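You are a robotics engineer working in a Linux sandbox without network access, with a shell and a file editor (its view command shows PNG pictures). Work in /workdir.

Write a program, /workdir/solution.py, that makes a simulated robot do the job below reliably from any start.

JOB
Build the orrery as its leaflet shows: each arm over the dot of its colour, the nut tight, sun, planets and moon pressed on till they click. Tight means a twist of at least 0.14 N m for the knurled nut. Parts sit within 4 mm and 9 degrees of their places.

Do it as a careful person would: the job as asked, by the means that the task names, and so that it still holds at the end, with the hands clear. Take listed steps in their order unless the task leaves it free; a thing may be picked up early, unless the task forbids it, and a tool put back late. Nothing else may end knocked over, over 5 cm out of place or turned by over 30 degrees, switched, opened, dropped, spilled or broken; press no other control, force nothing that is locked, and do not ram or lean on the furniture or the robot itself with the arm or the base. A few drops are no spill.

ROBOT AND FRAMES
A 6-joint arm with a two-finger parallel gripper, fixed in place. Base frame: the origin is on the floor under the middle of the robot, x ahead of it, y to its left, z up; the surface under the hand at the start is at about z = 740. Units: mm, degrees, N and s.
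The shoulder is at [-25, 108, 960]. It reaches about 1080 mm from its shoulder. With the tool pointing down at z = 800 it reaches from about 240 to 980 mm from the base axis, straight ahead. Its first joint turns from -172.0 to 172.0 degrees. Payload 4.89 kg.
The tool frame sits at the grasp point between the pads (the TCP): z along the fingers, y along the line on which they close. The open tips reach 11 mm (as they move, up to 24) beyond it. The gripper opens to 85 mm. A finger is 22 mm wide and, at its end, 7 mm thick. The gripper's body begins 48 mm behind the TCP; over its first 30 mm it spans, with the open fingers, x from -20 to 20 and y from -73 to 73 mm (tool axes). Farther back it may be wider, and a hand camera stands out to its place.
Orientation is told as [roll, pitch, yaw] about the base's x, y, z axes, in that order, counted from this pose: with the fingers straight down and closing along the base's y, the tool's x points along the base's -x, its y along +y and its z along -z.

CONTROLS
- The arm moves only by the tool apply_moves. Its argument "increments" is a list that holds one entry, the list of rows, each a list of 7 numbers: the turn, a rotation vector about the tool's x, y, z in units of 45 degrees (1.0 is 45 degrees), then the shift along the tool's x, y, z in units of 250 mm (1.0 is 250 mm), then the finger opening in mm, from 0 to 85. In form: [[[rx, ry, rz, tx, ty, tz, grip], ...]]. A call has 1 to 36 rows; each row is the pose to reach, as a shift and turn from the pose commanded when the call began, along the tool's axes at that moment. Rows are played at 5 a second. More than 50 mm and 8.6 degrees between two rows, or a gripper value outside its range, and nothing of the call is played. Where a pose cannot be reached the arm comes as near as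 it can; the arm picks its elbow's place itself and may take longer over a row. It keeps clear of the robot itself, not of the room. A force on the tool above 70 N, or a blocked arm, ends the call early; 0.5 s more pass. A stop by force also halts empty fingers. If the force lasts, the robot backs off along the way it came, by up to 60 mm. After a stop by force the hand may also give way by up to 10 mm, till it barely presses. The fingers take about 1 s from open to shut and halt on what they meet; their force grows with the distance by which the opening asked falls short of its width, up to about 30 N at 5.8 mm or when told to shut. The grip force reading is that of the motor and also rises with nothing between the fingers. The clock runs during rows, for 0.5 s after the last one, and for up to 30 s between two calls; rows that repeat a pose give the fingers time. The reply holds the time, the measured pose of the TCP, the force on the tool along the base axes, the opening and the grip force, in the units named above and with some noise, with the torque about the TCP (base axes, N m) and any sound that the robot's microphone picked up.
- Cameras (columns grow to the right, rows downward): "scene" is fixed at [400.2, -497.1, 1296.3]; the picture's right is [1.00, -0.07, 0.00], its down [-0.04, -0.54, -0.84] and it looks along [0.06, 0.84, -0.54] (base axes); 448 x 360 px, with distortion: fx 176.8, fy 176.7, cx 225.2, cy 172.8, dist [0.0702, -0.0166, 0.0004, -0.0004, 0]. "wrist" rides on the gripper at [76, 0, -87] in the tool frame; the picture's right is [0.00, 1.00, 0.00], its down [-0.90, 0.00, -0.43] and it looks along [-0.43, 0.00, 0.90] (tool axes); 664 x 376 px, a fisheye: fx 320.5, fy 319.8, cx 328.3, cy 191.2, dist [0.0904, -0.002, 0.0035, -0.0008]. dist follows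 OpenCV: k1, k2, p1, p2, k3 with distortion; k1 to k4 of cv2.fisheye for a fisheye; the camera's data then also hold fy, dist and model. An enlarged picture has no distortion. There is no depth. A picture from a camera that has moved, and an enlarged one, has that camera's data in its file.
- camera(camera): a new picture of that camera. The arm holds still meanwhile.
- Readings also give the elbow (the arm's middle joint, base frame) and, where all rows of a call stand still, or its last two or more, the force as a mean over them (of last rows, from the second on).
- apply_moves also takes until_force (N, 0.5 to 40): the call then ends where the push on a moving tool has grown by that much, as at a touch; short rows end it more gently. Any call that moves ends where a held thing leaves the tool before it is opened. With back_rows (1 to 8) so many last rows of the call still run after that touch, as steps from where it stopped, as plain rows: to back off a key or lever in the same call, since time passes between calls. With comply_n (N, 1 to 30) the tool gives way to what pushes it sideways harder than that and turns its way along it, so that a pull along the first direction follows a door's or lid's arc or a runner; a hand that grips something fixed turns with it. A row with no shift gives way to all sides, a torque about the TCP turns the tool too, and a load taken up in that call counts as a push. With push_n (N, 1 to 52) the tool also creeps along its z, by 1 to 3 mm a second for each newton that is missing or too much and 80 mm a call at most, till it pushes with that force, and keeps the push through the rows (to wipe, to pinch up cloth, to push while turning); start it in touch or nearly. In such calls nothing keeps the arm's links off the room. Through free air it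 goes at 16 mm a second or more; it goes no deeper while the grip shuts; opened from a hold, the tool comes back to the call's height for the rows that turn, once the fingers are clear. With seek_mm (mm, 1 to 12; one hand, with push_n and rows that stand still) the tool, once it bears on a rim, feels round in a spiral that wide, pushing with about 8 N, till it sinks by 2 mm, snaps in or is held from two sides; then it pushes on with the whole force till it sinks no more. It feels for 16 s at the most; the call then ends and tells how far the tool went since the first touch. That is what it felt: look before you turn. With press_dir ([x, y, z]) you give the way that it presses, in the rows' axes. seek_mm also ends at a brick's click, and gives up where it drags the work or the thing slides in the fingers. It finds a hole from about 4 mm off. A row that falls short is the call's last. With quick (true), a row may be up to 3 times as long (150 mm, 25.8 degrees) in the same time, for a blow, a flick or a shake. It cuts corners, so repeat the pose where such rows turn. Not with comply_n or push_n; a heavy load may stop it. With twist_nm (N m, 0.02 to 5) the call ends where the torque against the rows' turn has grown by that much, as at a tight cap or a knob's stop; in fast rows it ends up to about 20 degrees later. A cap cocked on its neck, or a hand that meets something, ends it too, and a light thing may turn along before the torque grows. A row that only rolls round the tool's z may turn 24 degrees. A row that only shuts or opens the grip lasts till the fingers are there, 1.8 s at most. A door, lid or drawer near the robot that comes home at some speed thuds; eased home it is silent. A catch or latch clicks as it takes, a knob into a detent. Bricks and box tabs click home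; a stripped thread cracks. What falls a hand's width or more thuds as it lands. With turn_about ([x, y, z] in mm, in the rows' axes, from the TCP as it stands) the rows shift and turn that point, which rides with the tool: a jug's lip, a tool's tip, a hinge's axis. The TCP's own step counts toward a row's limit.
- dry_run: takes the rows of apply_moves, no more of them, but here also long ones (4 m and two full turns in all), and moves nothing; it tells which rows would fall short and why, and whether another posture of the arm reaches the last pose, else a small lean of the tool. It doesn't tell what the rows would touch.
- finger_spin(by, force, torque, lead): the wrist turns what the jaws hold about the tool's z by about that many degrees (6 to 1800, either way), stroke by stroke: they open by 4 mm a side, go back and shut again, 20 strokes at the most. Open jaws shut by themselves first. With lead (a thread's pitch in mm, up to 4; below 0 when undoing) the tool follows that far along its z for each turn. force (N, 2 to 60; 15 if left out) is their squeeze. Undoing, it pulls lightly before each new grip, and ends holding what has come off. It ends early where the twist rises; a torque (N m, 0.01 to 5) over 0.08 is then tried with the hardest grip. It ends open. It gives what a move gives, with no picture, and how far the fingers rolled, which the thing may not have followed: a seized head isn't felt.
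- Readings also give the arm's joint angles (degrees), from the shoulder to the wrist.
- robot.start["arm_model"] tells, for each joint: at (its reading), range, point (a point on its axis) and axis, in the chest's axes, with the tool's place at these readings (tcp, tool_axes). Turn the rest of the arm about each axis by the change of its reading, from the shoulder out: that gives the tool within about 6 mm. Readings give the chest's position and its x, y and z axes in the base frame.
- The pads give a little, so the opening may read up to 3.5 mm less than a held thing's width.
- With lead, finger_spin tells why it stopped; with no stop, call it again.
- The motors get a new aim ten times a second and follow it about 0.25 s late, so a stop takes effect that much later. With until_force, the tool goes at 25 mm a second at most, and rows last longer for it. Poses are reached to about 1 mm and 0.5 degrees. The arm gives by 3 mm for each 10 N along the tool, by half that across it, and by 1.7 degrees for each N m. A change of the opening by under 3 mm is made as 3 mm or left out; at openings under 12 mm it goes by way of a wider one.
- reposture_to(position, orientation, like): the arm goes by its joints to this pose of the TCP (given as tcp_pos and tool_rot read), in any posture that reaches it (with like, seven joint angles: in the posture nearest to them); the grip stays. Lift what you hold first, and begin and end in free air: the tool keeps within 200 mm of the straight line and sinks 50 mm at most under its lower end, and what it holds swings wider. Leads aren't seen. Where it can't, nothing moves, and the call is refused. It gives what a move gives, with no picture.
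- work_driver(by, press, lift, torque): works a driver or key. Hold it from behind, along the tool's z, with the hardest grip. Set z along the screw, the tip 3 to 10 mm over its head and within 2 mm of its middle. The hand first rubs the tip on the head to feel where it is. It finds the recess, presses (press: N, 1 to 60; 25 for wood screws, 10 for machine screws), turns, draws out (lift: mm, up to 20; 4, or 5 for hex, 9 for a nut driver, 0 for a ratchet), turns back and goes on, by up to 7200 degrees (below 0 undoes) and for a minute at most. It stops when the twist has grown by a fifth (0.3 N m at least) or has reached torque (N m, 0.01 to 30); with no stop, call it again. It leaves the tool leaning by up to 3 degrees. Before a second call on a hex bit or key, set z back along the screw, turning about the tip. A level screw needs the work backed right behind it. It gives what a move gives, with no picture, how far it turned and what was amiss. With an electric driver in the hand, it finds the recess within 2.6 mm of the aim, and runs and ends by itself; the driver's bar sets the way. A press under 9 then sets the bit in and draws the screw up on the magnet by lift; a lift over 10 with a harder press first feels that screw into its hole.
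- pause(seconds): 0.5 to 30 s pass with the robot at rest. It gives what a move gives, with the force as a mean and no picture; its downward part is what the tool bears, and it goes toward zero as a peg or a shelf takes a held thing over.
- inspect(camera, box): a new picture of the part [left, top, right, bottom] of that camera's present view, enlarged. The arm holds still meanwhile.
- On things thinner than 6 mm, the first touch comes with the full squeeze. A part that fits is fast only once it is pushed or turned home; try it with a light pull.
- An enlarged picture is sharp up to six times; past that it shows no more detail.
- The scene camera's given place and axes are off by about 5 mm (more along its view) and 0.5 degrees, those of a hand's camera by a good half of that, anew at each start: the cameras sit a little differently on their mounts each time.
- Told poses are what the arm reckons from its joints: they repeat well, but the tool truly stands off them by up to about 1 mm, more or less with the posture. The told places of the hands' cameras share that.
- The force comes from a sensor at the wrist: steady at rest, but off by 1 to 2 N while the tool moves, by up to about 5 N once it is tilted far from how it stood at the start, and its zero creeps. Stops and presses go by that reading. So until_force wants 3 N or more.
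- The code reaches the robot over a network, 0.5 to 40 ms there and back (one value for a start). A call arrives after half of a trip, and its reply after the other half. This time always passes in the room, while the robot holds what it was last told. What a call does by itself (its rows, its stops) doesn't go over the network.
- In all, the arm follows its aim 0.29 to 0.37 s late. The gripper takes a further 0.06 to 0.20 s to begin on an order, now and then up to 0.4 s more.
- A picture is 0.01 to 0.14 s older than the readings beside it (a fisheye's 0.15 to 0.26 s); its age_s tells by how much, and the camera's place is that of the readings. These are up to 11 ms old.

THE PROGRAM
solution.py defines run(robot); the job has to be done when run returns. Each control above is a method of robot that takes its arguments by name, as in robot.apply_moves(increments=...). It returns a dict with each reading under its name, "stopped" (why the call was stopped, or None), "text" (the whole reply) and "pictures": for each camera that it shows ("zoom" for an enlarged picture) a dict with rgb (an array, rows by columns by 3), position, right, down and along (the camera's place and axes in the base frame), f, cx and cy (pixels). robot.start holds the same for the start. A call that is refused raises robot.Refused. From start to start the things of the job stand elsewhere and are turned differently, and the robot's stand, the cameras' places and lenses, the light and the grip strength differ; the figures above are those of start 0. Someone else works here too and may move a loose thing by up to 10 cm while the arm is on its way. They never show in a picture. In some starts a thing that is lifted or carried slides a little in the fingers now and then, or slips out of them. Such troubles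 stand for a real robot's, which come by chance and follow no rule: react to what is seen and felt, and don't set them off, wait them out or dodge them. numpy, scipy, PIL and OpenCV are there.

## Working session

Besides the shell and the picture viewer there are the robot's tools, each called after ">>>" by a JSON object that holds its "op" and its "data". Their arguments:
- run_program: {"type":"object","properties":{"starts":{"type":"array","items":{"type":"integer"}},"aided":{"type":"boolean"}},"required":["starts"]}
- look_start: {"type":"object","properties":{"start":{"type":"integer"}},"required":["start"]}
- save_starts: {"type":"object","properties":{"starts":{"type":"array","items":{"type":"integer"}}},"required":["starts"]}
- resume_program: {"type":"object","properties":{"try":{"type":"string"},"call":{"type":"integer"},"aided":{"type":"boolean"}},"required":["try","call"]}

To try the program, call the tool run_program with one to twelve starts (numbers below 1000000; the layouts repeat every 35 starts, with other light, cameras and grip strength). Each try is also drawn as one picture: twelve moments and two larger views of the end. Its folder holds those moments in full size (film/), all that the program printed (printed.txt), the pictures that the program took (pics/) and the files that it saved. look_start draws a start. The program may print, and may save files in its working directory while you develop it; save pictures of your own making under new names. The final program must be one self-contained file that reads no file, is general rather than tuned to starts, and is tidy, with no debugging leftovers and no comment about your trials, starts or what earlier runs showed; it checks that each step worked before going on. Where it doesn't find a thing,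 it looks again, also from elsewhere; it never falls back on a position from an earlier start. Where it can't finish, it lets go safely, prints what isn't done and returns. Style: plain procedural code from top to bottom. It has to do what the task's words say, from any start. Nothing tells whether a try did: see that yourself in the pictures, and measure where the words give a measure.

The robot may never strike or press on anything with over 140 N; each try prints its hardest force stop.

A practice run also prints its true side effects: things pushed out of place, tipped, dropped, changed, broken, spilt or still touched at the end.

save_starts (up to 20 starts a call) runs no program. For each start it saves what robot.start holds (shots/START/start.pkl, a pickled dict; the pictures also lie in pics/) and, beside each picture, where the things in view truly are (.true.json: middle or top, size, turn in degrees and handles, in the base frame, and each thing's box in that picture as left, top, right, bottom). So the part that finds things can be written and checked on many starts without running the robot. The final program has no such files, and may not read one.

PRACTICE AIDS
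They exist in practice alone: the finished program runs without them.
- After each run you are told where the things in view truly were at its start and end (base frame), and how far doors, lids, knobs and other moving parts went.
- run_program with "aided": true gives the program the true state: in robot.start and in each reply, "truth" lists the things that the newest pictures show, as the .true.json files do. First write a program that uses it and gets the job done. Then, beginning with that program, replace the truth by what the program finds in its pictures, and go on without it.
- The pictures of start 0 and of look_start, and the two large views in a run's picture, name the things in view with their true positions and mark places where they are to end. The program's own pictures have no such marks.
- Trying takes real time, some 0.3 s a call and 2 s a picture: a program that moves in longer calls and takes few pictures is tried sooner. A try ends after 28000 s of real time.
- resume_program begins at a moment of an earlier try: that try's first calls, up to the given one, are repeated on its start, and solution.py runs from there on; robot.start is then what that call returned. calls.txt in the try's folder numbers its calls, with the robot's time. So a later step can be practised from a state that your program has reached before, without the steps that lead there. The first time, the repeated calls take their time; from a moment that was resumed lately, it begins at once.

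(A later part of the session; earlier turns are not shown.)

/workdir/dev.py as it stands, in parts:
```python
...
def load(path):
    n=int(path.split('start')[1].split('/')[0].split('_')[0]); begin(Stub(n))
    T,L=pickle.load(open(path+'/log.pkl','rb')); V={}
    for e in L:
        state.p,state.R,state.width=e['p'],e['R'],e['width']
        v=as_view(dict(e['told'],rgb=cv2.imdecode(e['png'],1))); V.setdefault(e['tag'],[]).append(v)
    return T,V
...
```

View /tmp/m.png

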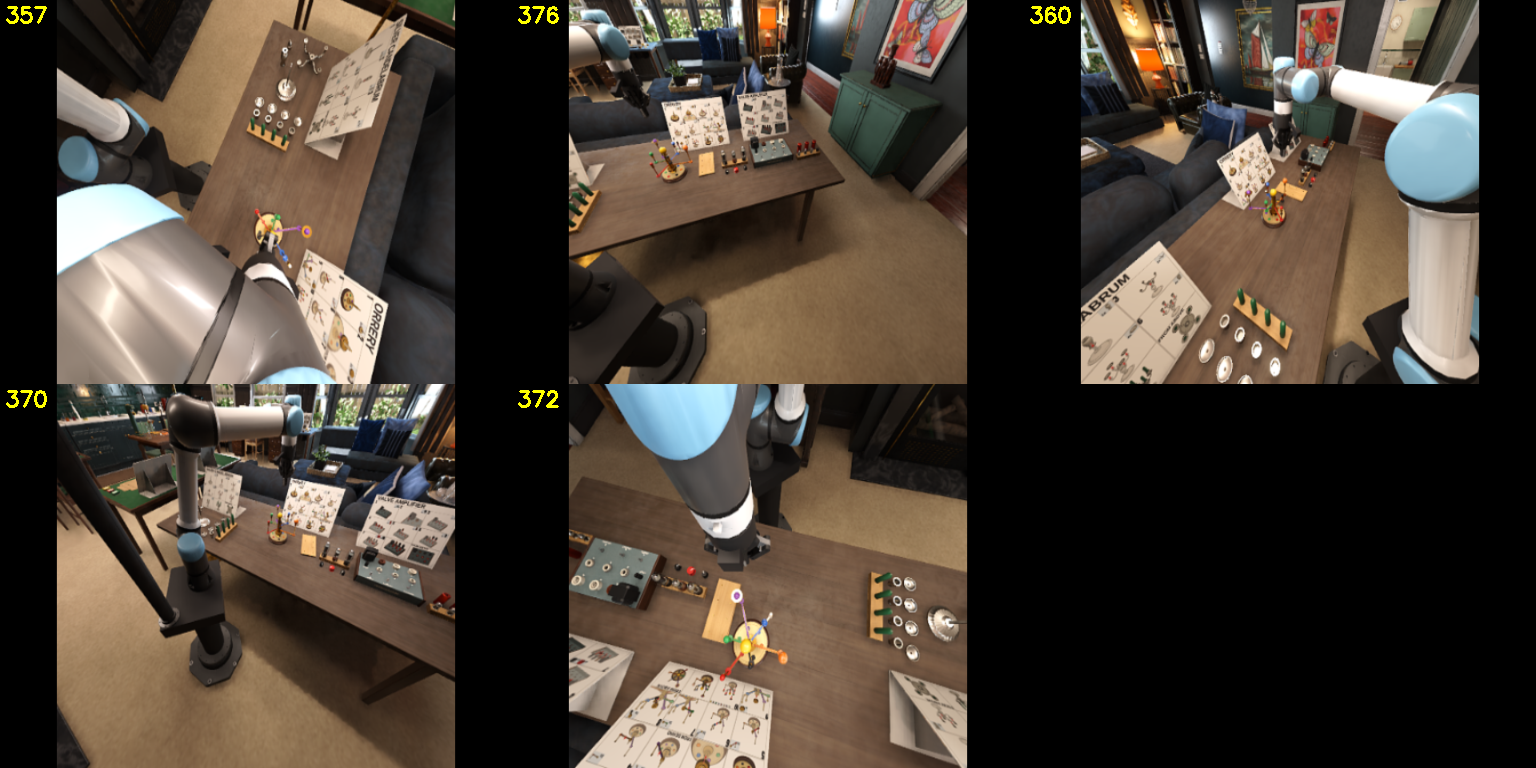

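```bash
cd /workdir && python3 - <<'E'
import glob,cv2,json,numpy as np
B={'086_start357':(503,526,16),'086_start376':(615,311,15),'087_start360':(696,334,9),'087_start370':(642,298,16)}
rows=[]
for r,(x,y,a) in B.items():
    P=np.array([x+117.5*np.cos(np.radians(a)),y+117.5*np.sin(np.radians(a)),883])
    fs=sorted(glob.glob(f'runs/{r}/pics/*.json'),key=lambda p:int(p.split('/')[-1].split('_')[0]))
    out=[]
    for f in fs:
        if 'true' in f or 'scene' in f: continue
        d=json.load(open(f)); v=P-np.array(d['position']); c=np.array([v@d['right'],v@d['down'],v@d['along']])
        if c[2]<20: continue
        im=None
        if 'zoom' in f: u=d['f']*c[:2]/c[2]+[d['cx'],d['cy']]
        else:
            th=np.arctan2(np.hypot(*c[:2]),c[2]); u=d['f']*th*(1+.09*th*th)*c[:2]/np.hypot(*c[:2])+[d['cx'],d['cy']]
        if not(0<u[0]<2*d['cx'] and 0<u[1]<2*d['cy']): continue
        out.append((f,u,d['f']/c[2]))
    T=[]
    for f,u,s in out[-6:]:
        im=cv2.imread(f[:-5]+'.png'); k=240/(70*s)
        t=cv2.warpAffine(im,np.array([[k,0,120-k*u[0]],[0,k,120-k*u[1]]]),(240,240))
        cv2.putText(t,r[-3:]+' '+f.split('/')[-1][:3],(5,22),0,.6,(0,255,255),2); T.append(t)
    while len(T)<6: T.append(np.zeros((240,240,3),np.uint8))
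    rows.append(np.hstack(T))
cv2.imwrite('/tmp/m.png',np.vstack(rows))
E
grep -n -i "click" solution.py
```

```text
2231:    """Presses on the ball with the shut fingertips, ever harder and swaying a little, till it clicks."""
2254:    """Puts a sphere on its pin and presses it on till it clicks."""
2274:        raise Trouble(f"the {part.name} did not click")
```

View /tmp/m.png

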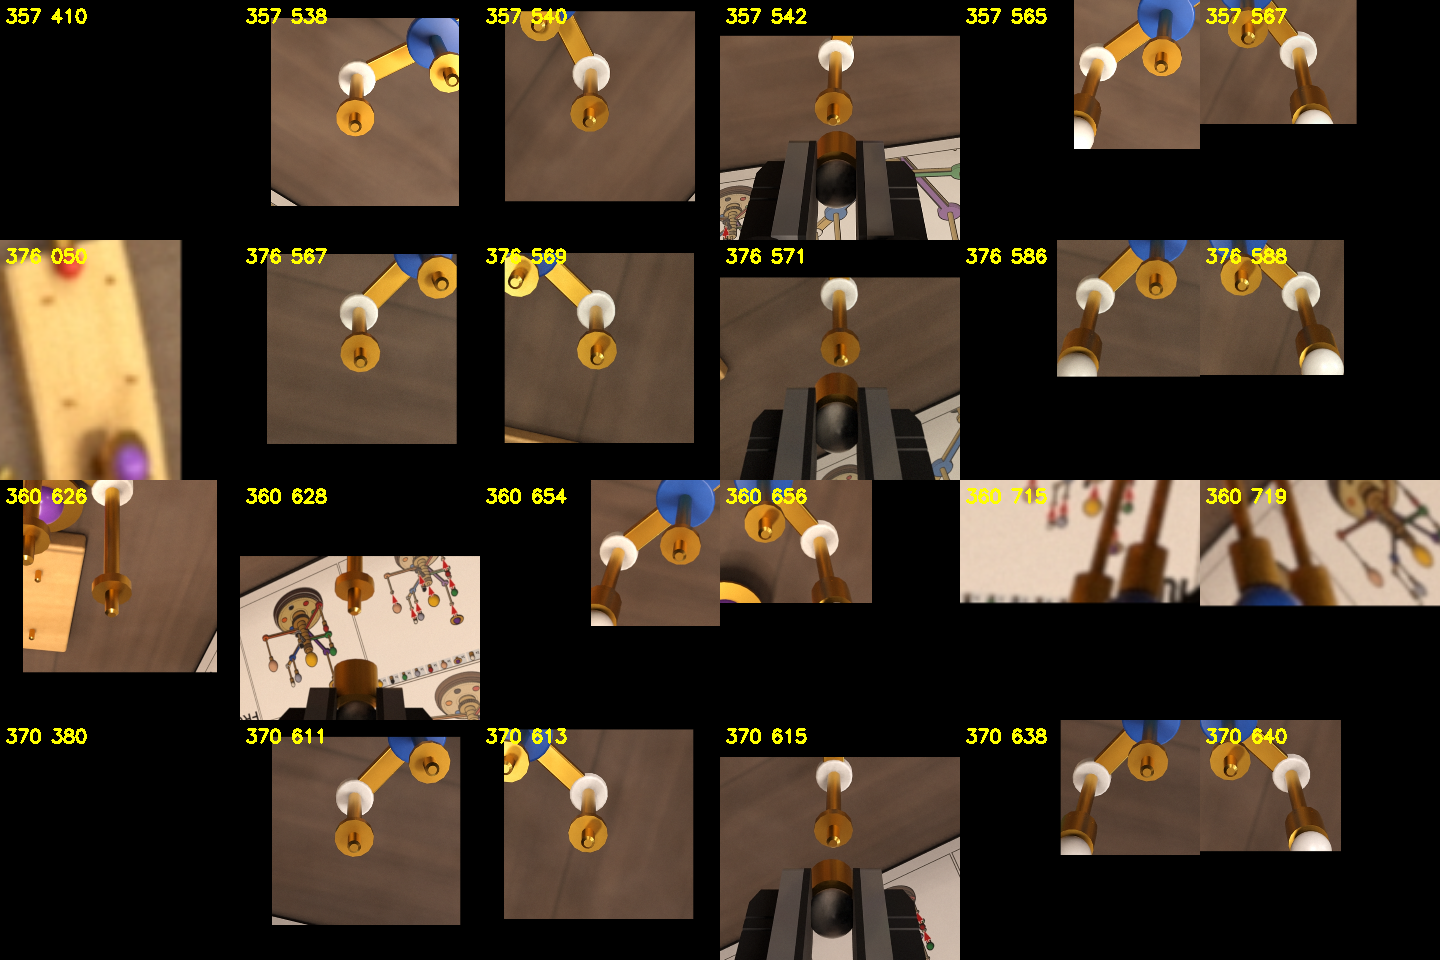

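```bash
cd /workdir && cmp solution.py runs/087_start377/solution.py && cmp solution.py runs/086_start349/solution.py && echo "same as tried"; python3 lint.py; grep -n -E "^import|^from|open\(|imread|imwrite|pickle|truth|#dbg|trial|sleep" solution.py; sed -n 2228,2280p solution.py; grep -n -A22 "^def tighten" solution.py; cat runs/086_*/printed.txt runs/087_*/printed.txt | grep -v hemmed | sort | uniq -c
```

```text
same as tried
unused top ['run'] dups []
dial_outline unused ['view'] undefined [] shadows []
attrs never read {'blur'}
2386 lines; >120: 0 >130: 0
   ? 2330 print(f"Setting down: {trouble}.")
   ? 2345 print(f"{part.name.capitalize()}: {trouble}.")
   ? 2384 print(f"Stopped: {trouble}.")
   ? 2386 print("Not mounted: " + ", ".join(missing) + "." if missing else "The orrery is built.")
6:from copy import copy
7:from functools import lru_cache
8:from types import SimpleNamespace as Record
10:import cv2
11:import numpy as np
12:from scipy.optimize import least_squares, linear_sum_assignment
13:from scipy.spatial import ConvexHull, KDTree
14:from scipy.spatial.transform import Rotation


def press_home(part):
    """Presses on the ball with the shut fingertips, ever harder and swaying a little, till it clicks."""
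    R = state.R if state.R[2, 2] < -0.99 else swing(state.R[:, 2], -UP) @ state.R
    p = part.at + UP * part.radius - R[:, 2] * tip_reach(0)
    move(at_height(state.p, p[2] + 16))
    move(p + UP * 16, R)
    set_grip(0)
    if move(p - UP * 10, R, step=3, until_force=4):
        part.at, part.fell = at_height(part.at, TABLE), True
        raise Trouble(f"the {part.name} is not on its pin")
    out = at_height(pin_place(part), 0) - at_height(state.base, 0)
    sways = [unit(out) * shift for shift in (0.7, 1.5, 2.2, 2.2, 1.1, 0, -0.8, -0.8, 0)]
    sways += [turn(UP, 720 * share) @ unit(out) * 2.5 * np.sin(np.pi * share) for share in np.linspace(0, 1, 19)[1:]]
    for push in (push for push in (14, 20, 25, 31, 38, 46) if push * (length(out) - BASE_RADIUS) < TIPPING_MOMENT):
        lean_with_post(part, out, push)
        stand(6, push_n=push, comply_n=2)
        if "snap" not in state.heard and push >= 20:
            play([(state.p + sway, state.R) for sway in sways], push_n=push)
        if "snap" in state.heard:
            break
    move(at_height(state.p, p[2] + 30), step=4)


def mount_sphere(part):
    """Puts a sphere on its pin and presses it on till it clicks."""
    take(part, make_ready(part))
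    R = pose_for(state.hold, part.at, mounted_axes(part))[1]
    top = find_pin(part, R)
    approach(*pose_for(state.hold, top + UP * (part.stem + 15), R @ state.hold[1]))
    hold = state.hold
    top = check_pin(part, top, see_held())
    if tilt_of(held_pose()[1]) > 4:
        # Edges behind the sleeve can mislead, so it is seen again against another background.
        state.hold = hold
        move(state.p + UP * 40)
        see_held()
    if tilt_of(held_pose()[1]) > 10:
        raise Trouble(f"the {part.name} has turned in the fingers")
    state.heard = ""
    set_on_pin(part, top)
    let_go()
    if "snap" not in state.heard:
        press_home(part)
    if "snap" not in state.heard:
        raise Trouble(f"the {part.name} did not click")
    part.mounted, (part.at, part.axes) = True, mounted_pose(part)


# ---------------------------------------------------------------- taking up the arms' play

def centre_arm(planet):
      1 Black arm: the black arm is no longer in the fingers.
      1 Black planet: the black planet is no longer in the fingers.
      2 Black planet: the fingers did not close on the black planet.
      1 Blue arm: the blue arm is no longer in the fingers.
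      1 Blue planet: the arm cannot get there.
      1 Blue planet: the blue planet is no longer in the fingers.
      2 Moon: the fingers did not close on the moon.
      1 Moon: the moon is no longer in the fingers.
      1 Nut: the nut is no longer in the fingers.
      1 Orange arm: the orange arm is no longer in the fingers.
      1 Purple planet: the purple planet did not slide down its pin.
      1 Red arm: the red arm is no longer in the fingers.
      1 Red planet: the red planet is no longer in the fingers.
      1 Red planet: the red planet is not on its pin.
     16 The orrery is built.
```

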